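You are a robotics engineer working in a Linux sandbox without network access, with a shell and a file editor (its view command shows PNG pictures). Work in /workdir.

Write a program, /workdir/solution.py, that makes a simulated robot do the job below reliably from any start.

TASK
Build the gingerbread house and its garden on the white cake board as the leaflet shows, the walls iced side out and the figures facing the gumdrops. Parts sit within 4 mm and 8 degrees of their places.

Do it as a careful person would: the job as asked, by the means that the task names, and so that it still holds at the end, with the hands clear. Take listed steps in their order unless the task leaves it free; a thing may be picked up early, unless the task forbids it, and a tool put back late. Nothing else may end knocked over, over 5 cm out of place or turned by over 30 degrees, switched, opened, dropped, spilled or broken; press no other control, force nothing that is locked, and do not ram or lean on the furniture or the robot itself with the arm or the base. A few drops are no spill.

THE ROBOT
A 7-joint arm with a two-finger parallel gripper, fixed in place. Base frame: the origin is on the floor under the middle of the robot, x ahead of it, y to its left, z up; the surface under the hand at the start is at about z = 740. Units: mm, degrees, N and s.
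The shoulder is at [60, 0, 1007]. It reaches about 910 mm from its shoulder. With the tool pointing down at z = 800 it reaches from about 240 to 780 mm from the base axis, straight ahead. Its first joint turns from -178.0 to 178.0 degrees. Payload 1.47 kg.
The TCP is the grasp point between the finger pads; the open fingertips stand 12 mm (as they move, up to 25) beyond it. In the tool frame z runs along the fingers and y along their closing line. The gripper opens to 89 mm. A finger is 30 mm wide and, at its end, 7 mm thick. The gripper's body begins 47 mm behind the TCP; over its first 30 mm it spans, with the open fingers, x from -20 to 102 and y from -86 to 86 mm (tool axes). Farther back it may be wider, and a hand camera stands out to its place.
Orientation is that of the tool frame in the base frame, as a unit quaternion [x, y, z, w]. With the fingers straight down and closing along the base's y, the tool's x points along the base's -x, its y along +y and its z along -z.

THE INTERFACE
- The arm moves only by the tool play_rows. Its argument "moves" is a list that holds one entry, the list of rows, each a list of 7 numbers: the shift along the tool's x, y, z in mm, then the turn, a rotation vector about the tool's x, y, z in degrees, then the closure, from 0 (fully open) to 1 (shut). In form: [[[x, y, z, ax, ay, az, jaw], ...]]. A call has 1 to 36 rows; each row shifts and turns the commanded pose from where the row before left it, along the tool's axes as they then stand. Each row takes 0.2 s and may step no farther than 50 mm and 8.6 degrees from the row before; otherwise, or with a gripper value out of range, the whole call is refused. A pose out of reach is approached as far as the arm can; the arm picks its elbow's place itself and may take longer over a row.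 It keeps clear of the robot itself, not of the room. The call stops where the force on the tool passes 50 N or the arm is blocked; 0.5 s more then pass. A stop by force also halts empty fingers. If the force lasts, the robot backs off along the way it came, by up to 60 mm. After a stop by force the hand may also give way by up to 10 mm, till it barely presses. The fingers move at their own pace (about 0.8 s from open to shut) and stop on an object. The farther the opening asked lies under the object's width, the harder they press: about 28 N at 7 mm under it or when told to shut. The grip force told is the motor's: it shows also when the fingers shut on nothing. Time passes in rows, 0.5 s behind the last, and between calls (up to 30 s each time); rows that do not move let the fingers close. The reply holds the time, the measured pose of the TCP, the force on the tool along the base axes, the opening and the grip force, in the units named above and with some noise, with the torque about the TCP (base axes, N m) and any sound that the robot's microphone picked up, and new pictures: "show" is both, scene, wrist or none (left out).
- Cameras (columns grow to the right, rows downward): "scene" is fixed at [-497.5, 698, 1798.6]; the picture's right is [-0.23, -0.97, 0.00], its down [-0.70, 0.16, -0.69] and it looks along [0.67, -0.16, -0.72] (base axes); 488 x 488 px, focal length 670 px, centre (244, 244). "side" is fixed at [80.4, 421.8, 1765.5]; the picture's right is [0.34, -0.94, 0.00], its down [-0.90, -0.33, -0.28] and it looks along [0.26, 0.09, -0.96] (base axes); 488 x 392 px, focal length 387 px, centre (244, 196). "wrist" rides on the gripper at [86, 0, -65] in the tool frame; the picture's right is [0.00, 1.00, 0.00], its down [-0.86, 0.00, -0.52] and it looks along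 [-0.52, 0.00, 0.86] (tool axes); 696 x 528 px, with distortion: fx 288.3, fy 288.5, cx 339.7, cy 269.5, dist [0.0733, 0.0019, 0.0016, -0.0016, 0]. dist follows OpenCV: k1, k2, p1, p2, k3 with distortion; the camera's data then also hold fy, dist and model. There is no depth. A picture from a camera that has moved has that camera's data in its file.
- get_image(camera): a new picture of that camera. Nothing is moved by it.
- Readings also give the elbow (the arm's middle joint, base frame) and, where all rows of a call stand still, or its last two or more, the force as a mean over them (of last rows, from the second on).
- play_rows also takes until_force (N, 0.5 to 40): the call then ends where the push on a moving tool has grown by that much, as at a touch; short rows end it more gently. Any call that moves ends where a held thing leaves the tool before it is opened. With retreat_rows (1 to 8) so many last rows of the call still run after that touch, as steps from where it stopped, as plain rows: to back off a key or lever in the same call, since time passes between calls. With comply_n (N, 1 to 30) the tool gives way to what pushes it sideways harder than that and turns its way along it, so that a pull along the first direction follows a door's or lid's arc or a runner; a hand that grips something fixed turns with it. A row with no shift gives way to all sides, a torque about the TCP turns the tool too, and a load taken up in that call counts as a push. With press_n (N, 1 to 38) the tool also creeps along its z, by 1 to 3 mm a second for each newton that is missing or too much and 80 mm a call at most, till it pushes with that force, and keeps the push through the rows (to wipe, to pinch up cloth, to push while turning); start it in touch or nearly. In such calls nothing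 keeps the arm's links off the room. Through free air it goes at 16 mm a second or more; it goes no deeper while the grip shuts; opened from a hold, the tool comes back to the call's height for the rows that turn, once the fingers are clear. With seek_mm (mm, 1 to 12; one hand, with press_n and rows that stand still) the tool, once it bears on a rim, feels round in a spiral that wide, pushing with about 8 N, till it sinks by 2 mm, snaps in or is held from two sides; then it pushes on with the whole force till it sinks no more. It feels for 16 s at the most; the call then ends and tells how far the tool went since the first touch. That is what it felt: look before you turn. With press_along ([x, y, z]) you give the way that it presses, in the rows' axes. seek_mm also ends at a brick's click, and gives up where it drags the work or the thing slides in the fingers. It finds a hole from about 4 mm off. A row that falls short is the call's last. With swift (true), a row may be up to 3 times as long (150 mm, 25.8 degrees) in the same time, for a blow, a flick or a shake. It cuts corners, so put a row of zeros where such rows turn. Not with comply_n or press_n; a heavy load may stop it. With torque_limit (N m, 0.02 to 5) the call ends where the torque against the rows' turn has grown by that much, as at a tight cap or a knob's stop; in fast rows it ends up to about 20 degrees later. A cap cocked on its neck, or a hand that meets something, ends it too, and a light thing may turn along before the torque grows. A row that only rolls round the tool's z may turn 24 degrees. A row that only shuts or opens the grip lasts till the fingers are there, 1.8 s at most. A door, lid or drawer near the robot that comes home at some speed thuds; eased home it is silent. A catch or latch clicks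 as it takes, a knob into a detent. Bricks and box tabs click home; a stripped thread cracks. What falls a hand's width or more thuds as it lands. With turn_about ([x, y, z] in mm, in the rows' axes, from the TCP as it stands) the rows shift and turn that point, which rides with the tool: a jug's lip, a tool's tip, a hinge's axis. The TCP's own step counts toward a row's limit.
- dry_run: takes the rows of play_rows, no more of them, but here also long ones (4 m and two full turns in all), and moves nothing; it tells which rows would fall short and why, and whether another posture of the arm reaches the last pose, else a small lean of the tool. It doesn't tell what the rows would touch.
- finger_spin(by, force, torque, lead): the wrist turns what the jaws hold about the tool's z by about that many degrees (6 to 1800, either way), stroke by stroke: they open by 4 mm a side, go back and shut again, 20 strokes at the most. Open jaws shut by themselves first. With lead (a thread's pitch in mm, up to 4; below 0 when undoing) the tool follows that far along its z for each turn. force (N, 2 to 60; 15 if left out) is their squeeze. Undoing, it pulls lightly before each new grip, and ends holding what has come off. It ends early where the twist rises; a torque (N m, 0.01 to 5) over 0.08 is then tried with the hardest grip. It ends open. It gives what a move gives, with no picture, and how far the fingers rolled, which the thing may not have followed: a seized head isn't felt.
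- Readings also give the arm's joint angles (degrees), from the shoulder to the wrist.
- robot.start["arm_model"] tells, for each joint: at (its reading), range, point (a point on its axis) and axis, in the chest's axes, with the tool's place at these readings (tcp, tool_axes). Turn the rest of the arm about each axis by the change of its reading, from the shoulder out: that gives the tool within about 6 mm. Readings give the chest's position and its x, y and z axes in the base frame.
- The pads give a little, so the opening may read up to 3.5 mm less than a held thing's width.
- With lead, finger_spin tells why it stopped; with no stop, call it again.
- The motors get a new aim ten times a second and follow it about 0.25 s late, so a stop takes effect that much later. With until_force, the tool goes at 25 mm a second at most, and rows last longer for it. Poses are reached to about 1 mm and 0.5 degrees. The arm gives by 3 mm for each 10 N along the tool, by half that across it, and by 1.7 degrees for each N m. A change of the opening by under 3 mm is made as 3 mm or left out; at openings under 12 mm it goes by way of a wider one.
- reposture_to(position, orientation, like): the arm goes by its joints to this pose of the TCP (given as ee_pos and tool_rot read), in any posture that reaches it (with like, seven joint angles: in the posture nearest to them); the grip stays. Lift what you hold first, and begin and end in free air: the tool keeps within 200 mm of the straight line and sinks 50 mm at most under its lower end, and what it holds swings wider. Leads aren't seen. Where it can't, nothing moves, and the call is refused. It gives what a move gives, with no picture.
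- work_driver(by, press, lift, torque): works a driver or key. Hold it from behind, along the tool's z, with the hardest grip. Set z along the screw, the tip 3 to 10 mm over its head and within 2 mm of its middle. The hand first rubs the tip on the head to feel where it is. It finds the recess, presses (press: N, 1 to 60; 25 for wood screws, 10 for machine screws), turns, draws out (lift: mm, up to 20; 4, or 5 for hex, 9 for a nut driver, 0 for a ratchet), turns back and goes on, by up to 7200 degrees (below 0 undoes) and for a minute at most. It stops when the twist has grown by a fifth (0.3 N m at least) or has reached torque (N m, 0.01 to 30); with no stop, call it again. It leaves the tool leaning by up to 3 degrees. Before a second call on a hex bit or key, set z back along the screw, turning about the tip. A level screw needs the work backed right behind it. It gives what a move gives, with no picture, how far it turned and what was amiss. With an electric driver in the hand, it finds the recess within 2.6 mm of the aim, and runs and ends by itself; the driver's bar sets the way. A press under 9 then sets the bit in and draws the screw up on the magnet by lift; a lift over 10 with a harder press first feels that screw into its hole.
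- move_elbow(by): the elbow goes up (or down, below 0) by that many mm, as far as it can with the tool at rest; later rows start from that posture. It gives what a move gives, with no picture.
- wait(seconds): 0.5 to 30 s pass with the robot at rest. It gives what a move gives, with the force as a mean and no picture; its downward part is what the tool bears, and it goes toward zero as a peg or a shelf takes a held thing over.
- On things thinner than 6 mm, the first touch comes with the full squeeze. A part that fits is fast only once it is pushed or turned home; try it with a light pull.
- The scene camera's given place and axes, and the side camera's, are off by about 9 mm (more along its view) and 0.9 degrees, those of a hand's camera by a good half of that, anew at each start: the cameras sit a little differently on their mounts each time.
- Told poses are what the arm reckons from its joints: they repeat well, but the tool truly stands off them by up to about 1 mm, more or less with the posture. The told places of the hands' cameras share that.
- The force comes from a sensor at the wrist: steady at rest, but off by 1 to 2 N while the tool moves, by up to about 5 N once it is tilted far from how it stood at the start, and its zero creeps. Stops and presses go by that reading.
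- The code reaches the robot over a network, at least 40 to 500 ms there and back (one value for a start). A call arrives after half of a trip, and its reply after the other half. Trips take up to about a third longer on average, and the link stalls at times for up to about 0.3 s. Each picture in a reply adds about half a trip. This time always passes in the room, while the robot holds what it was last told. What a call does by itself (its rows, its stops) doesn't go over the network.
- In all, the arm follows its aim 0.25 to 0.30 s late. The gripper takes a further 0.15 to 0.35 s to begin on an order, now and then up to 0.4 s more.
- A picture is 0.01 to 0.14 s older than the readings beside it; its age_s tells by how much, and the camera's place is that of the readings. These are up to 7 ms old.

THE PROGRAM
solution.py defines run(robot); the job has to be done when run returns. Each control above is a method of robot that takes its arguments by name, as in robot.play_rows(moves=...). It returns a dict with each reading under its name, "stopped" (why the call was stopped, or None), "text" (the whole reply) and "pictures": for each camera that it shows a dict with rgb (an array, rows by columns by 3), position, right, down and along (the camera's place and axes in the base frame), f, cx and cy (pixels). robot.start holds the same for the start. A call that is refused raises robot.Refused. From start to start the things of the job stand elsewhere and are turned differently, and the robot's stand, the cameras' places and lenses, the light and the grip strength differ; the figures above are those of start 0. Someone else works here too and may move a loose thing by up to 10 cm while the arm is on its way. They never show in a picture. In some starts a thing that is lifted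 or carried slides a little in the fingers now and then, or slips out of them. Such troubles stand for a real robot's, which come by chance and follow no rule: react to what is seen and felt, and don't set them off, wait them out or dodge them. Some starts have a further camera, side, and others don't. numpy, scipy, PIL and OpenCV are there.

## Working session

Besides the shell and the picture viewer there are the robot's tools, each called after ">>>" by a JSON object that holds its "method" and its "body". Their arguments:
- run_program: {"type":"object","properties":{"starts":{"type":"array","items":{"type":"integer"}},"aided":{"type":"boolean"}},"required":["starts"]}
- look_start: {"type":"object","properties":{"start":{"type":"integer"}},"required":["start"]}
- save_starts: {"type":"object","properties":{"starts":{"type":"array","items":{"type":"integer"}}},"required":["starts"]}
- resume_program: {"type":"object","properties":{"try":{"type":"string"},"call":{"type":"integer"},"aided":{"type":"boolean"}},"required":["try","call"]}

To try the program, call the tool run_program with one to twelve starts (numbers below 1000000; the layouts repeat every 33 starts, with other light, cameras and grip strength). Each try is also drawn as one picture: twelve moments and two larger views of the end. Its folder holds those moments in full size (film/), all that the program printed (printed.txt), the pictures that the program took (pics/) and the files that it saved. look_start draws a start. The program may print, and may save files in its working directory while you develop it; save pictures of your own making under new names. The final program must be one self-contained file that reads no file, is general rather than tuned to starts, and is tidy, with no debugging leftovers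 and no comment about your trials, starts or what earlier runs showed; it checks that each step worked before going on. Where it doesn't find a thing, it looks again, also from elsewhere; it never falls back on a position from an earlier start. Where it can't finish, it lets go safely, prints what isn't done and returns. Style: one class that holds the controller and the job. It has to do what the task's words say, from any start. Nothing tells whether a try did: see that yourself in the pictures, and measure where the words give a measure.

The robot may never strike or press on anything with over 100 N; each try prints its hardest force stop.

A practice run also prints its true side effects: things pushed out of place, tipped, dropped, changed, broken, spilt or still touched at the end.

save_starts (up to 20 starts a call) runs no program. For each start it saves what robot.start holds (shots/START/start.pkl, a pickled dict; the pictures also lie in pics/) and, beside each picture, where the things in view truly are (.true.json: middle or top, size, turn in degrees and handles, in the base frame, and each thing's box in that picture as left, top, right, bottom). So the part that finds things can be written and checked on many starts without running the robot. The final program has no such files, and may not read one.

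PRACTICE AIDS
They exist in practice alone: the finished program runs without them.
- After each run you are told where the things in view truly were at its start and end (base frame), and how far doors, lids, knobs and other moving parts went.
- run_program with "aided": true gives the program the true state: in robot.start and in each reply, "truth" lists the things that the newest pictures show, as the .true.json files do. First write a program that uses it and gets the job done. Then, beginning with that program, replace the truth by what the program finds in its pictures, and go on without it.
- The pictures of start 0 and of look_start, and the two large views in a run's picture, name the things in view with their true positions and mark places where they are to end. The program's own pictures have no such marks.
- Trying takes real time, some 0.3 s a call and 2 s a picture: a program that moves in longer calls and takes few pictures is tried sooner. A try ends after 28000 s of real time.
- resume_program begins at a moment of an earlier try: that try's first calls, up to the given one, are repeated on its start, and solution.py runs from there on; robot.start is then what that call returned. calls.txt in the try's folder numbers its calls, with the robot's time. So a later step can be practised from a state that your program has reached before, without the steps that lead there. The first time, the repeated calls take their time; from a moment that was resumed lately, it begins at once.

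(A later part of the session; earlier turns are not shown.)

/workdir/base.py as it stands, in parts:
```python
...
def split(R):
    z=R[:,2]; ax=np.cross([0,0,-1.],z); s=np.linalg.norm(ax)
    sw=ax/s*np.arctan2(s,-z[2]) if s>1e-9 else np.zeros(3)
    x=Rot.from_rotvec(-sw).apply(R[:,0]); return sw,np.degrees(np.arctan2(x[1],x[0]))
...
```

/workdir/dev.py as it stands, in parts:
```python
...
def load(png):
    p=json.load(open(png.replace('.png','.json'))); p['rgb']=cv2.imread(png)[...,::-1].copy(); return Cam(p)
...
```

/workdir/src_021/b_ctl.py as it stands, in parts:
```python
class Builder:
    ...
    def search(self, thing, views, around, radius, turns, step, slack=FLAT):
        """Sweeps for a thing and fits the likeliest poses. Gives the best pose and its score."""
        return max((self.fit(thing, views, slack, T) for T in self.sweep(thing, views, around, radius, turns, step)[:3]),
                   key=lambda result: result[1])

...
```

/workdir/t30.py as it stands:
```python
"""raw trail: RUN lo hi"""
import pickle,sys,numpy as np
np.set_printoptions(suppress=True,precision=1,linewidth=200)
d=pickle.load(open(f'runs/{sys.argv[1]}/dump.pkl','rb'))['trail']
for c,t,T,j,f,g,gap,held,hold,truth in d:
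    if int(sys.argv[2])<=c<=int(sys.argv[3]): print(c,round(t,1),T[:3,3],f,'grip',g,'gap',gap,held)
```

```bash
cd /workdir; grep -h "  hold" runs/02[1-3]*/log.txt | wc -l; python - <<'E'
import glob,re,numpy as np,collections
for f in sorted(glob.glob('runs/02[1-3]*/log.txt')):
    name=None
    for l in open(f):
        m=re.search(r'== (.*) \d+$',l)
        if m: name=m[1]
        m=re.search(r'  hold ([\d.]+) .* loose ([\d.]+) \[(.*?)\] \[(.*?)\]',l)
        if m and (float(m[2])-float(m[1])>0.1 or float(m[1])<0.35): print(f[5:-8],name,m[1],m[2],m[3],'|',m[4])
E
```

```text
401
021_start4 front left post 0.0 0.0  0. -0.  0. |  0. -0.  0.
021_start4 yellow gumdrop 0.41 0.78 1.82 0.01 0.12 | 0.   0.86 0.  
021_start4 orange gumdrop 0.58 0.69 -1.01 -0.06  0.89 | 0.   1.06 0.02
022_start19 front left post 0.0 0.0 -0. -0.  0. | -0. -0. -0.
022_start19 front left post 0.0 0.0 -0.  0.  0. |  0. -0. -0.
022_start19 front right post 0.0 0.0  0. -0.  0. | -0.  0. -0.
022_start19 green gumdrop 0.36 0.71 0.05 0.22 1.33 | -0.03 -0.37  0.  
022_start19 orange gumdrop 0.17 0.3 0.27 0.11 1.69 | -0.02 -0.11 -0.  
022_start19 purple gumdrop 0.64 0.79  1.08  0.22 -1.18 | -0.02 -0.6   0.05
022_start19 purple gumdrop 0.55 0.76 0.76 0.02 0.4  | -0.   -0.42 -0.  
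022_start33 back left post 0.41 0.55 -0.84  0.19 -0.14 | -0.07  0.46  0.  
022_start33 back right post 0.33 0.49 -1.76  0.26  0.81 | -0.1  -0.95 -0.  
022_start33 back right post 0.46 0.59  0.85 -0.03 -0.52 | 0.02 1.09 0.  
022_start33 front left post 0.0 0.0  0. -0.  0. | -0. -0.  0.
022_start33 front right post 0.0 0.0 0. 0. 0. | -0. -0.  0.
022_start33 orange gumdrop 0.55 0.78 -0.22  0.12  1.08 | -0.01 -0.04  0.  
022_start33 orange gumdrop 0.53 0.74 -0.87  0.17 -0.15 | -0.02  0.08 -0.  
022_start33 purple gumdrop 0.55 0.7  0.82  0.19 -0.32 | -0.03  0.95  0.03
022_start51 left roof slab 0.78 0.91 0.99 0.27 0.71 | -0.03 -0.69 -0.32
022_start51 ridge stick 0.58 0.73 0.83 0.08 0.71 | -0.01  1.87  0.09
022_start51 back left post 0.23 0.33 -0.53  0.11 -0.14 | -0.04 -0.11 -0.  
022_start51 front left post 0.0 0.0 -0.  0.  0. |  0.  0. -0.
022_start51 front right post 0.0 0.0  0. -0.  0. |  0.  0. -0.
022_start51 left tree 0.56 0.69 2.14 0.17 2.78 | -0.07 -0.55  0.05
022_start51 man 0.66 0.79 -0.33 -0.02  1.28 |  0.1  -1.34  0.02
022_start51 red gumdrop 0.46 0.72  1.07  0.17 -0.05 | -0.03  0.77  0.01
022_start51 yellow gumdrop 0.43 0.78 0.7  0.02 0.44 | -0.    0.43  0.  
022_start57 left wall 0.65 0.82 -1.21  0.09 -0.36 | -0.25 -0.19  0.1 
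022_start57 right wall 0.65 0.8 -0.75 -0.13 -0.95 |  0.22  0.31 -0.14
022_start57 right roof slab 0.79 0.94 -1.15 -0.17  0.61 | 0.05 0.03 0.32
022_start57 back right post 0.46 0.66 -0.02 -0.13  0.79 | 0.04 0.38 0.  
022_start57 front left post 0.0 0.0  0. -0.  0. |  0. -0. -0.
022_start57 front right post 0.0 0.0  0.  0. -0. |  0.  0. -0.
022_start57 yellow gumdrop 0.63 0.75 -0.91 -0.18  1.12 |  0.02 -0.36 -0.  
022_start57 orange gumdrop 0.68 0.82 -0.12 -0.1   0.79 | 0.02 0.06 0.  
022_start57 purple gumdrop 0.42 0.56 -0.2  -0.11  0.72 | 0.01 0.02 0.  
023_start34 left wall 0.58 0.84 -2.2  -0.14  0.72 |  0.26 -1.04 -0.09
023_start34 right wall 0.69 0.8 -1.55 -0.19 -0.77 |  0.26 -0.35 -0.16
023_start34 left roof slab 0.17 0.73 -1.23  0.16  4.44 | -0.17  1.85 -0.23
023_start34 left roof slab 0.67 0.83  0.92  0.1  -0.06 | -0.01 -0.82 -0.68
023_start34 ridge stick 0.47 0.69  0.99 -0.25  0.5  |  0.04  1.69 -0.25
023_start34 front left post 0.0 0.0 -0.  0. -0. |  0. -0. -0.
023_start34 front right post 0.0 0.0 -0.  0.  0. | -0.  0.  0.
023_start34 green gumdrop 0.0 0.78  0.44 -0.06  2.22 |  0.01 -0.47  0.  
023_start35 left wall 0.75 0.88 -1.68 -0.05  0.24 |  0.1  -0.24 -0.04
023_start35 front left post 0.0 0.0 -0.  0.  0. | -0.  0. -0.
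023_start35 front right post 0.0 0.0  0. -0.  0. | -0. -0.  0.
023_start35 left tree 0.44 0.6 3.48 0.13 2.25 | -0.04  0.06  0.03
023_start35 yellow gumdrop 0.4 0.83 -0.73  0.01 -0.58 | -0.   -0.08 -0.  
023_start35 yellow gumdrop 0.58 0.75 -0.84  0.    1.1  |  0.    0.63 -0.  
023_start35 orange gumdrop 0.63 0.79 -1.26 -0.05  1.23 | 0.   0.55 0.01
023_start36 left wall 0.53 0.81 -1.29 -0.45  0.27 | -0.22 -0.49 -0.33
023_start36 left roof slab 0.75 0.9 -0.99 -0.13  0.82 |  0.06 -0.13  0.13
023_start36 back left post 0.31 0.29  0.01 -0.07  0.7  | -0.   -0.43  0.  
023_start36 back right post 0.31 0.43 -0.1  -0.05 -0.33 | -0.   -3.12  0.  
023_start36 front right post 0.0 0.0 -0.  0.  0. | -0.  0.  0.
023_start36 left tree 0.61 0.72  1.27  0.13 -0.47 | -0.08  0.92  0.04
023_start36 yellow gumdrop 0.7 0.81 -0.63  0.01  0.84 |  0.01  0.27 -0.01
023_start36 yellow gumdrop 0.4 0.67  0.56 -0.25  0.47 |  0.02  0.08 -0.  
023_start38 ridge stick 0.56 0.76 1.57 0.18 0.69 | -0.03  1.88  0.17
023_start38 front right post 0.0 0.0  0.  0. -0. | -0. -0.  0.
023_start38 red gumdrop 0.32 0.73 0.91 0.04 0.84 | -0.   0.2 -0. 
023_start38 yellow gumdrop 0.53 0.79 0.63 0.05 0.45 | -0.01  0.25 -0.  
023_start38 green gumdrop 0.6 0.79 -1.62 -0.05  0.36 | 0.01 0.7  0.01
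023_start38 green gumdrop 0.24 0.81  0.07 -0.1   1.54 |  0.02 -0.2   0.  
023_start40 front left post 0.36 0.6 -0.02  0.05 -0.65 | 0.01 0.11 0.  
023_start40 left tree 0.55 0.67 1.47 0.35 1.57 | -0.14 -0.16  0.09
023_start40 red gumdrop 0.57 0.83 -0.25 -0.02 -0.98 |  0.   -0.39 -0.  
023_start40 orange gumdrop 0.68 0.8 0.16 0.1  0.74 | -0.01 -0.15 -0.  
023_start41 ridge stick 0.57 0.77  1.86  0.17 -1.12 | -0.03  0.34  0.16
023_start41 back right post 0.41 0.53 0.01 0.1  0.68 | -0.    0.13 -0.  
023_start41 front left post 0.0 0.0 -0. -0.  0. | -0. -0.  0.
023_start41 front right post 0.0 0.0 0. 0. 0. | -0. -0.  0.
023_start41 yellow gumdrop 0.31 0.8  0.94 -0.05  1.37 | -0.    0.61  0.02
023_start41 yellow gumdrop 0.34 0.79 0.14 0.09 1.83 | -0.01 -0.46 -0.  
023_start41 yellow gumdrop 0.61 0.78  0.22 -0.08  0.72 |  0.02 -0.    0.  
023_start41 orange gumdrop 0.51 0.79 0.45 0.05 0.62 | -0.    0.08 -0.  
023_start41 purple gumdrop 0.34 0.67 0.72 0.13 0.4  | -0.01  0.29 -0.  
023_start42 left wall 0.63 0.79 -0.99 -0.03  0.32 | -0.27 -0.2   0.04
023_start42 left roof slab 0.39 0.95 0.31 0.24 3.01 | -0.27 -0.79  0.35
023_start42 back left post 0.41 0.64 -0.01  0.13 -0.93 | -0.06  0.22 -0.  
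023_start42 front left post 0.38 0.61 -0.03 -0.03 -0.92 | -0.01  0.17 -0.  
023_start42 front right post 0.0 0.0  0. -0.  0. | -0.  0.  0.
023_start42 left tree 0.57 0.69 1.59 0.1  0.72 | -0.06  0.3   0.02
023_start43 right wall 0.71 0.82 -1.74  0.29  0.69 | -0.32 -0.87  0.2 
023_start43 left roof slab 0.62 0.82 -0.75 -0.19  0.79 |  0.05 -0.65  0.22
023_start43 ridge stick 0.53 0.69 1.62 0.27 1.53 | -0.05  1.22  0.15
023_start43 front left post 0.0 0.0  0. -0. -0. | -0. -0.  0.
023_start43 front right post 0.0 0.0 -0.  0.  0. |  0.  0. -0.
023_start43 man 0.73 0.85 -0.8   0.02 -0.25 | -0.04 -0.28  0.  
023_start43 red gumdrop 0.29 0.63 0.76 0.15 1.22 | -0.01  0.09  0.01
023_start43 yellow gumdrop 0.56 0.71 -1.62  0.03  1.4  | -0.    0.99 -0.01
023_start44 left roof slab 0.72 0.86 -0.1   0.24  1.07 | -0.11 -0.57 -0.2 
023_start44 ridge stick 0.46 0.72 1.65 0.12 0.87 | -0.02  2.09  0.13
023_start44 back left post 0.31 0.58 -0.03  0.09 -1.08 | -0.   -0.36  0.  
023_start45 back gable 0.63 0.83 -0.39  0.44  1.15 |  0.31 -0.97  0.26
023_start45 front left post 0.0 0.0  0.  0. -0. | -0.  0.  0.
023_start45 front right post 0.0 0.0  0. -0.  0. | -0. -0.  0.
023_start45 front right post 0.0 0.0 0. 0. 0. | -0. -0.  0.
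023_start45 front right post 0.0 0.0  0.  0. -0. | -0. -0. -0.
023_start45 red gumdrop 0.47 0.83 -1.74  0.    0.43 | 0.   0.15 0.  
023_start45 red gumdrop 0.37 0.55 -0.86  0.18  1.41 | -0.02 -0.76 -0.  
023_start45 yellow gumdrop 0.25 0.73 -0.59  0.17 -1.56 | -0.03  0.14 -0.03
023_start45 purple gumdrop 0.65 0.76 -1.05  0.06  1.03 | -0.01 -0.    0.01
023_start46 ridge stick 0.64 0.76  0.04 -0.03  0.73 | 0.01 2.59 0.15
023_start46 front right post 0.0 0.0 0. 0. 0. |  0. -0. -0.
023_start46 left tree 0.0 0.0 -0. -0.  0. |  0.  0. -0.
```

```bash
cd /workdir; grep -n "unw\|ERROR" runs/023_start34/log.txt | cut -c1-260 | tail -22; grep -h "unwind" runs/02[1-3]*/log.txt | wc -l; python - <<'E'
import pickle,numpy as np
np.set_printoptions(suppress=True,precision=1,linewidth=200)
for r,c0 in (('023_start34',127),('023_start41',113),('023_start44',174)):
    d=pickle.load(open(f'runs/{r}/dump.pkl','rb'))['trail']
    print(r)
    for c,t,T,j,f,g,gap,held,hold,truth in d:
        if c0-3<=c<=c0+1: print(c,round(t,1),T[:3,3],f,'grip',g,'gap',gap,held)
E
```

```text
123:[127 333s] ERROR it slipped out of the fingers ['  File "solution.py", line 1258, in lift', '  File "solution.py", line 616, in move', '  File "solution.py", line 600, in play']
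308:[327 832s] unwind [16.8, -44.5, -33.4, 139.3, -13.9, 68.7, 143.1]
309:[327 834s] unwound [-29.0, -35.5, 1.0, 139.3, 14.1, 68.7, 117.6] []
366:[387 972s] unwind [-31.0, -42.5, 26.2, 137.1, 3.2, 87.1, -71.9]
367:[387 973s] unwound [7.2, -36.8, -0.9, 136.7, -12.6, 89.0, -52.2] []
380:[397 1002s] unwind [106.9, 47.3, -138.6, 131.9, 29.6, 88.0, 46.4]
385:[400 1007s] unwind [105.7, 45.0, -141.4, 122.7, 26.8, 95.3, 47.5]
390:[403 1012s] unwind [104.4, 41.4, -143.2, 112.2, 24.5, 102.4, 49.0]
395:[406 1017s] unwind [102.6, 36.3, -143.7, 100.0, 22.4, 109.7, 51.0]
400:[409 1022s] unwind [100.5, 29.3, -142.1, 85.5, 20.4, 117.4, 54.3]
405:[412 1026s] unwind [95.9, 19.2, -134.7, 66.7, 17.6, 126.3, 60.1]
410:[415 1032s] unwind [92.0, 17.5, -138.9, 50.9, 19.4, 141.4, 57.1]
415:[417 1039s] ERROR a move was cut short: out of reach ['  File "solution.py", line 1258, in lift', '  File "solution.py", line 616, in move', '  File "solution.py", line 606, in play']
418:[418 1040s] ERROR there is no clear way ['  File "solution.py", line 1498, in set_aside', '  File "solution.py", line 662, in travel', '  File "solution.py", line 649, in route']
421:[419 1041s] ERROR there is no clear way ['  File "solution.py", line 1451, in attempt', '  File "solution.py", line 649, in route']
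41
023_start34
124 328.2 [ 440.3 -339.9  789.3] [0.2, 0.2, -0.1] grip 0.1 gap 33.9 None
125 329.4 [ 440.4 -340.   789.5] [0.2, 0.3, -0.1] grip 0.1 gap 33.9 None
126 331.3 [ 440.3 -339.9  789.8] [0.0, 0.1, -0.3] grip 6.9 gap 21.6 None
127 332.9 [ 440.4 -339.8  804.2] [-0.2, 0.5, -0.3] grip 0.0 gap 18.9 left roof slab
128 334.8 [ 440.5 -339.7  844.3] [0.1, 0.2, -0.4] grip 0.1 gap 18.9 None
023_start41
110 281.0 [515.5 265.4 788.3] [-0.1, 0.1, 0.0] grip 0.1 gap 33.5 None
111 282.3 [515.5 265.4 788.4] [-0.3, 0.1, 0.1] grip 6.7 gap 22.1 None
112 283.7 [515.7 265.2 802.8] [-0.1, 0.0, -0.7] grip 7.1 gap 22.1 right roof slab
113 285.3 [501.3 290.3 877.1] [-0.1, 0.1, -0.4] grip 0.0 gap 18.7 right roof slab
114 287.1 [501.1 290.4 917.4] [0.1, -0.2, 0.0] grip 0.1 gap 18.7 None
023_start44
171 435.2 [639.4 136.8 801.5] [0.1, 0.0, 0.5] grip 0.1 gap 23.2 None
172 436.7 [639.4 136.8 801.5] [0.0, 0.0, 0.4] grip 10.4 gap 12.1 None
173 438.2 [640.2 136.9 815.1] [0.1, -0.1, 0.1] grip 10.6 gap 12.1 back right post
174 441.0 [515.8 400.9 841.2] [0.2, 0.2, 0.4] grip 0.1 gap 9.6 back right post
175 443.0 [515.8 401.2 881.2] [0.1, 0.0, 0.4] grip 0.2 gap 9.6 None
```

```bash
cd /workdir; python - <<'E'
import glob,re,numpy as np,collections
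S=collections.defaultdict(list); M=collections.defaultdict(list); Z=collections.defaultdict(list)
for f in sorted(glob.glob('runs/02[1-3]*/log.txt')):
    if any(s in f for s in ('t39','t42','t46','t44')): continue
    name=None
    for l in open(f):
        m=re.search(r'== (.*) \d+$',l)
        if m: name=m[1]
        m=re.search(r'CHECK (.*?) \[.*\] ([\d.]+)$',l)
        if m: S[m[1]].append(float(m[2]))
        m=re.search(r'measure (.*?) \[.*\] ([\d.]+) ',l)
        if m: M[m[1]].append(float(m[2]))
        m=re.search(r'(seated|laid) \[(.*?)\]',l)
        if m: Z[name].append(float(m[2].split()[2]))
for k in S: print(f"{k:18s}",'check',len(S[k]),np.sort(S[k])[:5],np.median(S[k]).round(2),' measure',np.sort(M[k])[:4],np.median(M[k]).round(2),' z',np.sort(Z[k])[[0,len(Z[k])//2,-2,-1]])
E
```

```text
door gable         check 45 [0.66 0.7  0.7  0.72 0.74] 0.86  measure [0.78 0.82 0.83 0.84] 0.86  z [-0.96 -0.05  0.88  1.16]
back gable         check 45 [0.77 0.77 0.78 0.79 0.8 ] 0.85  measure [0.8  0.83 0.85 0.85] 0.9  z [-1.06 -0.35  0.24  1.09]
left wall          check 27 [0.76 0.83 0.86 0.86 0.86] 0.9  measure [0.83 0.83 0.83 0.85] 0.86  z [-1.29 -0.59 -0.45  0.11]
right wall         check 28 [0.71 0.79 0.82 0.83 0.85] 0.9  measure [0.76 0.77 0.8  0.82] 0.84  z [-1.35 -0.71 -0.23 -0.13]
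right roof slab    check 41 [0.63 0.71 0.71 0.73 0.73] 0.88  measure [0.15 0.74 0.79 0.83] 0.9  z [-0.99 -0.1   0.11  3.25]
left roof slab     check 37 [0.67 0.74 0.74 0.76 0.76] 0.89  measure [0.28 0.4  0.4  0.53] 0.85  z [-0.88  0.22  0.48  0.69]
ridge stick        check 27 [0.41 0.45 0.48 0.56 0.57] 0.72  measure [0.71 0.76 0.77 0.8 ] 0.81  z [-0.32  0.74  1.77  2.28]
back left post     check 26 [0.11 0.12 0.14 0.15 0.23] 0.41  measure [0.5  0.52 0.65 0.7 ] 0.74  z [-1.02 -0.08  0.59  0.6 ]
back right post    check 18 [0.28 0.3  0.32 0.36 0.4 ] 0.46  measure [0.68 0.71 0.72 0.74] 0.75  z [-1.   -0.17  0.23  1.33]
front left post    check 37 [0.   0.08 0.1  0.11 0.14] 0.23  measure [0.68 0.69 0.72 0.74] 0.76  z [-0.95 -0.11  0.54  0.97]
front right post   check 28 [0.15 0.16 0.16 0.18 0.19] 0.26  measure [0.7  0.71 0.71 0.72] 0.75  z [-0.68  0.    0.43  0.72]
left tree          check 38 [0.27 0.29 0.33 0.34 0.34] 0.57  measure [0.42 0.42 0.51 0.66] 0.74  z [-1.2  -0.4   6.2   7.29]
right tree         check 30 [0.52 0.57 0.62 0.64 0.64] 0.72  measure [0.7  0.71 0.72 0.72] 0.74  z [-1.04 -0.4   0.37  1.08]
man                check 27 [0.75 0.79 0.79 0.8  0.81] 0.84  measure [0.74 0.75 0.76 0.78] 0.8  z [-0.74  0.14  1.77  1.78]
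snowman            check 27 [0.62 0.64 0.66 0.71 0.78] 0.85  measure [0.79 0.79 0.79 0.81] 0.82  z [-0.89 -0.06  1.3   1.45]
red gumdrop        check 25 [0.74 0.79 0.8  0.8  0.8 ] 0.85  measure [0.75 0.76 0.8  0.8 ] 0.84  z [-0.97 -0.34  0.08  2.32]
yellow gumdrop     check 27 [0.78 0.79 0.79 0.8  0.81] 0.85  measure [0.68 0.73 0.73 0.73] 0.83  z [-1.08 -0.42  0.93  1.29]
green gumdrop      check 26 [0.74 0.75 0.76 0.78 0.81] 0.84  measure [0.62 0.72 0.72 0.76] 0.87  z [-1.12 -0.21  1.97  3.68]
orange gumdrop     check 26 [0.81 0.81 0.82 0.82 0.83] 0.85  measure [0.68 0.7  0.76 0.78] 0.86  z [-1.05 -0.26  0.59  1.48]
purple gumdrop     check 23 [0.68 0.69 0.81 0.82 0.82] 0.85  measure [0.6  0.7  0.73 0.75] 0.84  z [-1.08 -0.23  0.41  0.74]
```

```bash
cd /workdir; grep -H "CHECK left tree\|CHECK right tree" runs/02[1-3]*/log.txt | grep -v "t42\|t46" | awk '$NF<0.63' | sed 's/runs.//; s/.log.txt//' | cut -c1-150; cat show.py | head -40; sed -n 362,381p runs/023_start34/log.txt | cut -c1-200; python t30.py 023_start34 385 398 >/dev/null; python - <<'E'
import pickle,numpy as np
np.set_printoptions(suppress=True,precision=1,linewidth=200)
d=pickle.load(open(f'runs/023_start34/dump.pkl','rb'))['trail']
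for c,t,T,j,f,g,gap,held,hold,truth in d:
    if 386<=c<=399: print(c,round(t,1),T[:3,3],T[:3,2],j,held)
E
```

```text
021_start4:[449 1069s]   CHECK right tree [-1.47  3.73 -2.35] [ 3.13 -0.    8.1 ] 0.62
022_start33:[564 1168s]   CHECK left tree [ 0.37 -0.28 -0.32] [0.41 0.29 0.22] 0.57
022_start51:[466 1053s]   CHECK left tree [ 0.3  -0.41 -0.41] [0.41 0.28 0.32] 0.58
022_start57:[437 1023s]   CHECK right tree [-0.2  -0.04 -0.49] [ 0.05 -0.17  0.28] 0.57
023_start35:[263 638s]   CHECK left tree [-0.69  0.2  -3.57] [0.49 5.35 2.16] 0.47
023_start35:[264 642s]   CHECK left tree [-0.13  0.81 -3.22] [1.05 4.78 2.47] 0.44
023_start35:[274 666s]   CHECK left tree [ 0.07 -0.27 -0.26] [0.77 0.71 1.54] 0.43
023_start35:[494 1186s]   CHECK left tree [-0.66  2.72  1.22] [13.53  1.62 -2.36] 0.36
023_start35:[496 1197s]   CHECK left tree [-0.06  2.95  1.92] [13.16  5.73  0.27] 0.41
023_start35:[497 1200s]   CHECK left tree [ 0.15 -0.2   0.11] [0.85 1.2  0.23] 0.37
023_start35:[509 1224s]   CHECK left tree [-4.04  0.13 -0.26] [0.18 4.85 1.5 ] 0.43
023_start35:[512 1236s]   CHECK left tree [-1.18  2.71  1.31] [12.16  4.81 -2.01] 0.34
023_start35:[514 1247s]   CHECK left tree [-1.08  2.9   1.02] [11.16  2.56  8.09] 0.27
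023_start35:[515 1250s]   CHECK left tree [ 0.02 -0.27 -0.01] [0.35 1.14 0.36] 0.34
023_start35:[525 1271s]   CHECK left tree [-0.35 -0.31 -0.3 ] [0.64 0.78 0.05] 0.39
023_start35:[528 1284s]   CHECK left tree [0.17 3.19 0.34] [13.07  2.5  -2.62] 0.33
023_start35:[530 1294s]   CHECK left tree [-1.3   2.46 -0.01] [3.42 5.62 5.74] 0.29
023_start35:[531 1297s]   CHECK left tree [ 0.31  0.99 -1.2 ] [1.12 5.13 2.16] 0.44
023_start36:[420 986s]   CHECK right tree [ 0.1   0.52 -0.05] [ 0.72 -0.18 -0.89] 0.52
023_start38:[457 1025s]   CHECK left tree [ 0.28 -0.12 -0.5 ] [0.14 0.37 0.26] 0.57
023_start40:[508 1185s]   CHECK left tree [-0.25  0.09 -0.36] [-0.35  0.08  1.39] 0.47
023_start41:[470 1030s]   CHECK left tree [-0.05  0.33 -0.57] [0.21 0.23 0.9 ] 0.54
023_start43:[420 954s]   CHECK left tree [ 0.27 -0.36 -0.68] [ 0.67  0.3  -0.09] 0.52
023_start45:[571 1161s]   CHECK left tree [ 2.56  2.44 -6.32] [ 0.15 -0.67  1.07] 0.61
"""show.py run name-filter [max] : draws the fits"""
import sys,pickle,glob,cv2,numpy as np
run=glob.glob(f'runs/{sys.argv[1]}*')[0]; d=pickle.load(open(run+'/dump.pkl','rb'))
flt=sys.argv[2].split(','); lo,hi=(map(int,sys.argv[3].split('-')) if len(sys.argv)>3 else (0,1e9)); S=int(sys.argv[4]) if len(sys.argv)>4 else 400
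tiles=[]
for f in d['fits']:
    if not any(k in f['name'] for k in flt) or not lo<=f['call']<=hi: continue
    for v in f['views']:
        im=cv2.imread(sorted(glob.glob(f"{run}/pics/*_{v['camera']}.png"))[v['number']])
        if im is None: print('no',v['number']); continue
        m=v['model']; m=m[(m[:,0]>0)&(m[:,1]>0)&(m[:,0]<im.shape[1])&(m[:,1]<im.shape[0])]
        c=(m.min(0)+m.max(0))/2; h=max((m.max(0)-m.min(0)).max()/2*1.15,30); k=S/2/h
        M=np.array([[k,0,S/2-k*c[0]],[0,k,S/2-k*c[1]]]); t=cv2.warpAffine(im,M,(S,S),flags=cv2.INTER_CUBIC); t=(255*(t/255.)**.75).astype('u1')
        for pts,col in ((m,(255,255,0)),(v['pixels'],(255,0,255))):
            for p in (pts-c)*k+S/2: cv2.circle(t,(int(p[0]*8),int(p[1]*8)),6,col,-1,cv2.LINE_AA,3)
        cv2.putText(t,f"{f['name']} c{f['call']} v{v['number']} {f['score']:.2f}",(3,14),0,.5,(0,255,255)); tiles.append(t)
print(len(tiles)); n=1600//S; tiles=tiles[:n*n]; tiles+=[tiles[0]*0]*(-len(tiles)%n)
cv2.imwrite('v/a.png',np.vstack([np.hstack(tiles[i:i+n]) for i in range(0,len(tiles),n)]))
[386 969s]   refresh board [-0.36 -0.11 -0.08] [-0.01  0.   -0.02] 0.91
[386 969s]   tight yellow gumdrop [-0.14 -0.35 -0.81] [-0.04 -0.09  0.  ] 0.84 loose 0.83
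[386 969s]   CHECK yellow gumdrop [-0.14 -0.35 -0.81] [-0.04 -0.09  0.  ] 0.84
[386 969s] == green gumdrop 0
[387 972s] unwind [-31.0, -42.5, 26.2, 137.1, 3.2, 87.1, -71.9]
[387 973s] unwound [7.2, -36.8, -0.9, 136.7, -12.6, 89.0, -52.2] []
[389 983s]   gumdrop green gumdrop [361.15 -43.1    9.2 ] axis [-0.01  0.    1.  ] 0.86 next 0.58
[389 983s]   refresh tray [0.04 0.04 0.12] [-0.01  0.    0.1 ] 0.97
[389 983s]   grasp green gumdrop 2.07 side 0.0 tilt 0.0 span 483.3 room 3.52 [-0.    0.   18.96] 0.53
[390 985s]   measure green gumdrop [ 415.54 -430.85  765.53] [0.04 0.04 0.05] [-0.36  0.29  0.  ] 0.89 (0.9809029160186514, 44)
[392 989s]   down [-0.05  0.04 -0.11] None [-0.3, 0.2, -0.6]
[394 992s]   grip 16.2 18.3 5.2
[395 994s]   lifted 5.4 [0.0, 0.1, -0.6]
[395 994s]   place green gumdrop board side 0.0 tilt 0.7 room 1.56 lean 0.0 763.6
[396 998s]   hold 0.0 [0. 0. 0.] [ 0. -0.  0.] loose 0.78 [ 0.44 -0.06  2.22] [ 0.01 -0.47  0.  ] 5.0
[396 998s] SLID
[396 998s]   refresh board [0.26 0.28 0.14] [-0.  0. -0.] 0.84
[396 998s] tight way -0.62 15.44
[397 1002s] unwind [106.9, 47.3, -138.6, 131.9, 29.6, 88.0, 46.4]
386 969.1 [320.2 -25.  814.4] [-0.1 -0.2 -1. ] [-33.9, -23.1, 40.4, 163.2, 3.3, 43.1, -59.4] None
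387 971.5 [ 319.4  -25.4 1040. ] [-0.1 -0.2 -1. ] [-31.0, -42.5, 26.2, 137.1, 3.2, 87.1, -71.9] None
388 976.9 [ 354.5 -462.3  831.5] [-0.1 -0.2 -1. ] [-21.2, 25.3, -34.4, 115.5, 0.1, 37.5, -112.5] None
389 982.8 [ 414.1 -404.9  820.4] [-0.   0.3 -1. ] [-15.5, 41.9, -47.1, 95.1, 38.9, 73.3, 14.4] None
390 985.0 [ 415.9 -430.6  839.9] [-0.  0. -1.] [-6.0, 37.8, -52.9, 103.2, 35.3, 57.5, 16.8] None
391 986.0 [ 415.  -431.4  826.4] [-0.  0. -1.] [-5.9, 39.6, -52.9, 103.6, 37.5, 56.4, 15.4] None
392 989.4 [ 415.5 -430.8  784.6] [-0. -0. -1.] [-8.2, 43.2, -49.0, 104.6, 40.9, 51.8, 13.5] None
393 990.5 [ 415.5 -430.8  784.8] [-0. -0. -1.] [-8.2, 43.1, -49.0, 104.6, 40.9, 51.8, 13.5] None
394 992.1 [ 415.5 -430.8  784.8] [-0. -0. -1.] [-8.2, 43.1, -49.0, 104.6, 40.9, 51.8, 13.5] None
395 993.6 [ 415.7 -431.   798.3] [-0. -0. -1.] [-7.6, 41.8, -50.1, 104.4, 39.6, 53.1, 14.2] green gumdrop
396 997.7 [369.1 -69.8 804.2] [-0.  0. -1.] [98.0, 31.2, -105.0, 156.1, 47.6, 43.8, 42.3] green gumdrop
397 1001.9 [ 369.3  -69.4 1039.9] [-0.  0. -1.] [106.9, 47.3, -138.6, 131.9, 29.6, 88.0, 46.4] green gumdrop
398 1004.1 [ 369.7  -69.5 1079.7] [-0.  0. -1.] [105.3, 46.2, -140.5, 125.2, 27.9, 93.7, 46.7] green gumdrop
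399 1005.6 [ 369.9  -69.8 1093.9] [ 0.  0. -1.] [105.7, 45.0, -141.5, 122.7, 26.8, 95.2, 47.5] green gumdrop
```

```bash
cd /workdir; cat rep.py | head -60; python show.py 023_start45 "post,ridge" 130-340 200; grep -n "post" runs/023_start44/log.txt | tail -12 | cut -c1-160; ls runs/023_start44/pics | grep -c wrist.png
```

```text
"""offline replay helpers"""
import sys,json,glob
exec(''.join(open(f'src/{n}.py').read() for n in ('a_core','b_ctl','c_job','z_debug') if glob.glob(f'src/{n}.py')))
import dev
def replay(run):
    run=glob.glob(f'runs/{run}*')[0]; d=pickle.load(open(run+'/dump.pkl','rb'))
    st=pickle.load(open('shots/0/start.pkl','rb')); b=Builder(Record(start=st)); b.lens_error=d['lens_error']; b.gains=d['gains']
    P=sorted(glob.glob(run+'/pics/*_wrist.png')); meta={v['number']:v for f in d['fits'] for v in f['views'] if v['camera']=='wrist'}
    def view(k):
        p=json.load(open(P[k].replace('.png','.json'))); p['rgb']=cv2.imread(P[k])[...,::-1]
        v=b.view('wrist',p); v.number=k
        if k in meta: v.pose,v.tool,v.gap=meta[k]['pose'],meta[k]['tool'],meta[k]['gap']
        else: v.tool=v.told@inv(pose(86,0,-65,ry=-31.3)@pose(rz=90)); v.gap=88
        return v
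    for t in b.things: b.put(t,d['things'].get(t.name))
    if b.board.pose is not None: b.table=b.floor=b.board.pose[2,3]-16
    return b,d,view
34
188:[195 496s] == back right post 3
189:[195 496s]   grasp back right post 2.31 side 150.0 tilt 0.85 span 525.99 room 7.14 [-0.   -0.   56.88] 
191:[197 502s]   measure back right post [515.71 397.1  745.36] [ 0.67 -0.98 -0.2 ] [ 0.27  0.06 -0.  ] 0.16 (0.28220803995394744, 66)
196:[207 518s] FIND back right post
198:[209 525s] == back right post 4
199:[209 525s]   grasp back right post 2.25 side 150.0 tilt 1.12 span 523.72 room 7.66 [-0.   -0.   56.88] 
201:[211 531s]   measure back right post [515.54 397.28 745.94] [-0.01  0.01  0.61] [ 0.18  0.24 -0.  ] 0.15 (0.2638742834527419, 64)
202:[211 531s] FIND back right post
204:[213 539s] == back right post 5
205:[213 539s]   grasp back right post 2.25 side 150.0 tilt 1.12 span 523.72 room 7.66 [-0.   -0.   56.88] 
207:[215 545s]   measure back right post [515.99 396.27 745.47] [ 1.07 -0.17  0.15] [ 0.31  0.16 -0.  ] 0.17 (0.26180717714420965, 64)
212:[225 560s] FIND back right post
86
```

View /workdir/v/a.png

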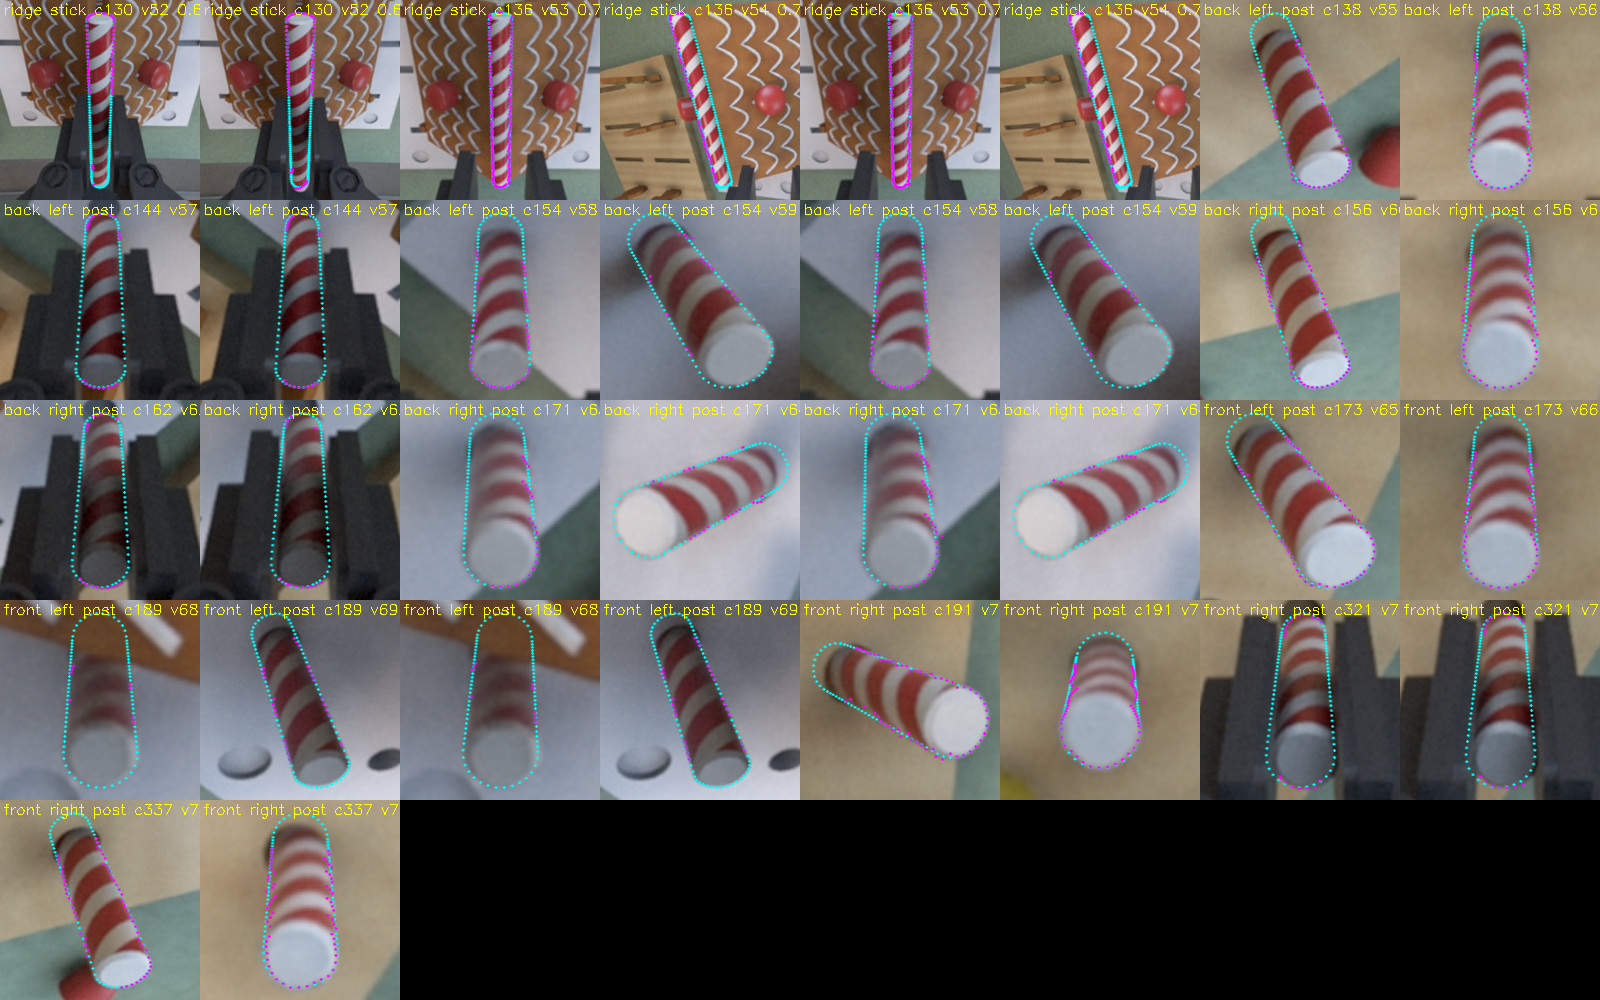

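```bash
cd /workdir; grep -h -B1 "  hold" runs/021_start*/log.txt runs/022_start*/log.txt | grep -A1 "truth" | grep -v "^--" | paste - - | grep -i "wall\|tree\|man\|gable" | sed -E 's/\[[0-9]+ [0-9]+s\] +//g; s/truth (gingerbread )?//; s/hold ([0-9.]+) \[[^]]*\] \[[^]]*\]/\1/' | cut -c1-130; sed -n '/== left wall 0/,/== right wall 0/p' runs/023_start38/log.txt | cut -c1-150 | head -40;  grep -B12 -A12 "caught" runs/023_start41/log.txt | cut -c1-150
```

```text
door gable [ 2.03  0.71 -1.31]	0.82 loose 0.87 [0.74 0.57 0.41] [-0.03  0.15  0.36] 4.0
back gable [ 0.67  0.33 -2.19]	0.82 loose 0.87 [-0.63  0.42 -0.46] [-0.1   0.28  0.37] 3.2
back gable [ 0.37  0.77 -2.39]	0.81 loose 0.83 [-0.76  0.12 -0.37] [-0.15 -0.02  0.28] 2.8
wall [-0.18  1.08 -2.53]	0.83 loose 0.84 [ 0.3   0.39 -1.14] [ 0.16 -0.25  0.18] 3.0
wall [-0.75  1.   -1.15]	0.92 loose 0.93 [ 0.27  0.24 -0.07] [-0.12 -0.53  0.24] 3.1
door gable [ 0.16  0.24 -0.7 ]	0.87 loose 0.9 [-0.31 -0.29  1.14] [-0.35  0.2  -0.11] 3.5
back gable [ 0.23 -0.56 -1.13]	0.91 loose 0.94 [ 0.27 -0.32 -0.14] [ 0.13 -0.71 -0.08] 3.7
wall [-0.15 -0.3  -0.77]	0.83 loose 0.84 [-0.21 -0.14 -0.24] [ 0.25  0.08 -0.16] 2.6
wall [ 0.56 -0.06 -0.63]	0.78 loose 0.78 [ 0.25 -0.26 -0.08] [-0.23 -0.33 -0.2 ] 3.2
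tree [ 1.18  0.28 -2.09]	0.7 loose 0.79 [ 1.77 -0.11  1.16] [ 0.04  0.11 -0.03] 3.1
tree [-0.35 -0.2  -0.61]	0.76 loose 0.79 [-0.25 -0.08 -0.8 ] [ 0.04 -0.06 -0.04] 2.6
man [-0.13 -0.02 -0.06]	0.75 loose 0.77 [ 0.17 -0.31 -1.2 ] [ 0.09 -0.11 -0.1 ] 2.8
snowman [-0.53  0.2  -0.85]	0.72 loose 0.81 [-0.52 -0.25 -1.71] [ 0.12  0.35 -0.08] 3.2
door gable [ 1.86  1.21 -0.81]	0.82 loose 0.86 [0.96 0.49 0.94] [-0.12  0.51  0.41] 4.9
back gable [ 0.96  0.5  -2.35]	0.83 loose 0.84 [-0.41  0.27 -0.68] [-0.19  0.14  0.36] 3.6
back gable [ 0.93  0.86 -1.85]	0.79 loose 0.85 [-0.39  0.43 -0.07] [-0.16 -0.03  0.42] 3.2
wall [ 0.43  1.51 -2.94]	0.82 loose 0.87 [-0.04  0.12 -1.36] [-0.09 -0.37  0.08] 3.4
wall [-0.51  0.69 -0.77]	0.89 loose 0.92 [0.59 0.56 0.31] [-0.03 -0.13  0.39] 2.8
tree [ 1.91  0.24 -2.93]	0.58 loose 0.56 [0.82 0.31 1.15] [-0.13 -0.1   0.09] 2.7
tree [ 2.19  1.16 -2.29]	0.65 loose 0.66 [0.78 0.42 0.12] [-0.19  1.24  0.13] 2.6
man [-1.58  0.46 -1.35]	0.69 loose 0.71 [ 0.16  0.26 -0.45] [-0.06 -0.53  0.09] 2.4
snowman [-1.49 -1.19 -1.71]	0.75 loose 0.76 [ 0.09  0.27 -0.47] [-0.16 -0.39  0.07] 3.4
door gable [ 0.   -0.45 -0.38]	0.73 loose 0.78 [ 0.44 -0.13  0.25] [ 0.47 -0.91  0.3 ] 3.9
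back gable [ 1.12  0.72 -0.52]	0.88 loose 0.91 [-1.71  0.24  2.  ] [0.09 0.96 0.09] 3.2
back gable [ 1.14 -0.5  -2.06]	0.91 loose 0.96 [1.24 0.15 1.05] [ 0.18 -0.72 -0.02] 3.6
wall [ 0.08 -0.18 -1.09]	0.85 loose 0.91 [-1.61  0.13  2.81] [0.29 1.04 0.09] 2.9
wall [-0.3   0.71 -0.84]	0.84 loose 0.88 [-0.87  0.49  1.39] [-0.23 -0.11  0.17] 3.0
tree [ 0.59  0.4  -3.08]	0.59 loose 0.65 [0.72 0.27 2.05] [-0.24 -0.61  0.01] 2.7
tree [-0.66  0.42 -1.84]	0.62 loose 0.7 [-0.62  0.06 -0.46] [-0.06 -0.33  0.  ] 3.0
man [-0.19 -0.76 -0.94]	0.66 loose 0.71 [-0.71 -0.09  0.2 ] [0.17 0.03 0.03] 2.8
snowman [ 0.01 -0.38 -0.91]	0.8 loose 0.81 [-0.13  0.11  1.87] [-0.07 -1.22  0.04] 3.6
door gable [-0.86  0.23 -0.06]	0.9 loose 0.92 [0.1  0.06 0.26] [ 0.   -0.94  0.05] 2.4
back gable [ 1.12 -1.38  0.2 ]	0.8 loose 0.87 [-1.39  0.23  0.59] [-0.03  0.76 -0.17] 2.8
back gable [-0.64  0.94 -1.71]	0.85 loose 0.87 [0.5  0.21 0.04] [ 0.08 -0.28 -0.22] 3.1
wall [-0.36 -1.43 -1.62]	0.66 loose 0.76 [-0.9   0.17 -0.24] [-0.2  -0.6   0.13] 2.8
wall [ 0.57 -1.08 -0.42]	0.87 loose 0.9 [0.37 0.21 0.12] [-0.18 -0.61  0.13] 3.1
tree [-0.78  0.89 -1.57]	0.56 loose 0.69 [2.14 0.17 2.78] [-0.07 -0.55  0.05] 2.6
tree [-1.44  0.18 -0.7 ]	0.53 loose 0.58 [-0.71  0.02 -0.52] [ 0.02 -0.4   0.01] 3.0
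man [-1.02  0.38 -0.45]	0.66 loose 0.79 [-0.33 -0.02  1.28] [ 0.1  -1.34  0.02] 2.8
snowman [-0.59  0.62 -0.88]	0.81 loose 0.82 [ 0.22 -0.04 -0.75] [ 0.05 -0.21 -0.01] 3.1
door gable [ 0.54  0.98 -1.07]	0.88 loose 0.92 [ 0.71  0.09 -0.19] [-0.18 -0.35  0.12] 2.3
back gable [-0.37 -0.41 -0.31]	0.8 loose 0.89 [-0.74 -0.38 -1.51] [ 0.27 -0.52 -0.09] 2.5
wall [-0.37  0.66 -1.21]	0.65 loose 0.82 [-1.21  0.09 -0.36] [-0.25 -0.19  0.1 ] 1.8
wall [ 0.2   0.11 -1.14]	0.85 loose 0.84 [-0.12 -0.15  0.35] [-0.11  0.08 -0.05] 3.1
wall [-0.29  0.46 -1.5 ]	0.65 loose 0.8 [-0.75 -0.13 -0.95] [ 0.22  0.31 -0.14] 2.3
tree [ 0.01  0.21 -1.86]	0.67 loose 0.68 [-0.14 -0.44  0.79] [ 0.33  0.14 -0.07] 2.0
tree [ 0.86 -0.79 -1.9 ]	0.54 loose 0.61 [-0.92 -0.34 -0.65] [ 0.26  0.27 -0.05] 2.4
man [-0.2  -0.72 -0.36]	0.76 loose 0.8 [-0.6  -0.25  2.09] [ 0.1  -1.14 -0.09] 2.6
snowman [ 0.26 -0.27 -0.14]	0.71 loose 0.76 [-0.66 -0.22  2.36] [ 0.11 -1.22 -0.04] 2.5
[73 184s] == left wall 0
[73 184s]   grasp left wall 1.43 side -179.97 tilt 0.0 span 408.99 room 18.5 [-0.   -0.   61.77] 
[74 189s]   refresh rack [-0.21  0.27  0.75] [ 0.01 -0.   -0.03] 0.94
[75 191s]   measure left wall [176.28 468.2  745.53] [-0.18 -0.31 -0.46] [ 0.04 -0.08 -0.01] 0.88 (0.8757222053552566, 149)
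[77 196s]   down [ 0.6  -0.51  0.2 ] None [0.4, 0.4, -0.2]
[79 198s]   grip 6.02 7.3 2.7
[80 199s]   lifted 3.1 [0.1, 0.5, -0.6]
[80 199s]   place left wall board side 90.0 tilt 0.19 room 14.55 lean 0.0 745.81
[81 204s]   hold 0.83 [ 0.07 -0.39  0.11] [ 0.01  0.05 -0.2 ] loose 0.83 [ 0.45 -0.34  0.79] [ 0.02 -0.85 -0.26] 2.9
[81 204s]   refresh board [0.07 0.16 0.37] [-0.01 -0.02  0.03] 0.98
[87 218s]   peck [0. 0.] [-0.1   0.16] 3.14 STOP [0.4, 0.4, -0.4]
[88 221s]   seated [-0.07 -0.5  -0.74] STOP [0.2, 0.2, 0.1]
[91 227s]   refresh board [-0.21 -0.03 -0.17] [ 0.01 -0.06 -0.01] 0.97
[91 227s]   tight left wall [ 0.   -0.1  -0.69] [ 0.31 -0.08 -0.41] 0.86 loose 0.86
[91 227s]   CHECK left wall [ 0.   -0.1  -0.69] [ 0.31 -0.08 -0.41] 0.86
[91 227s] == right wall 0
[79 206s]   tight left wall [ 0.01 -0.02 -0.73] [-0.07 -0.41 -0.48] 0.87 loose 0.87
[79 206s]   CHECK left wall [ 0.01 -0.02 -0.73] [-0.07 -0.41 -0.48] 0.87
[79 206s] == right wall 0
[79 206s]   grasp right wall 2.68 side -0.09 tilt 0.0 span 590.99 room 19.61 [ 0.   -0.   61.77] 
[80 212s]   refresh rack [ 0.41  0.04 -0.62] [0.01 0.01 0.05] 0.97
[82 220s]   measure right wall [ 48.86 664.47 744.57] [-0.46 -0.92 -0.27] [-0.52  0.07  0.04] 0.89 (0.8679886913419057, 149)
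[84 225s]   down [ 0.07  0.8  -0.26] None [-0.1, 0.0, 0.0]
[86 227s]   grip 6.02 7.3 3.1
[87 228s]   lifted 3.1 [0.1, -0.2, -0.4]
[87 228s]   place right wall board side 90.0 tilt 0.03 room 15.17 lean 0.0 745.22
[88 233s]   hold 0.76 [-0.11  0.21 -0.04] [ 0.2  -0.06  0.05] loose 0.82 [-0.47  0.2  -0.27] [ 0.29 -0.27  0.06] 3.0
[88 233s]   refresh board [ 0.24 -0.1   0.12] [ 0.01 -0.    0.01] 0.97
[89 237s] ERROR it caught on the way down ['  File "solution.py", line 1451, in attempt', '  File "solution.py", line 1392, in place', '  File "soluti
[90 238s] == right wall 1
[91 240s]   lifted 2.9 [0.0, 0.0, -0.3]
[91 240s]   place right wall board side 90.0 tilt 0.03 room 15.17 lean 0.0 745.34
[92 241s]   hold 0.76 [-0.08  0.54 -0.04] [ 0.19 -0.06  0.2 ] loose 0.78 [-0.43  0.5   0.1 ] [ 0.27 -0.39  0.26] 3.4
[92 241s]   refresh board [ 0.12  0.04 -0.04] [ 0.01 -0.    0.  ] 0.97
[99 256s]   peck [0. 0.] [-0.26 -0.16] 4.03 free [0.0, 0.0, 0.0]
[100 258s]   seated [-0.04  0.19 -0.23] None [-0.3, -0.1, -0.1]
[103 264s]   refresh board [-0.18  0.11 -0.01] [-0.01 -0.03  0.01] 0.97
[103 264s]   tight right wall [-0.   -0.05 -0.54] [0.11 0.13 0.16] 0.91 loose 0.91
[103 264s]   CHECK right wall [-0.   -0.05 -0.54] [0.11 0.13 0.16] 0.91
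[103 264s] == inspect
[105 270s]   refresh board [-0.19 -0.01 -0.1 ] [ 0.01  0.02 -0.  ] 0.92
```

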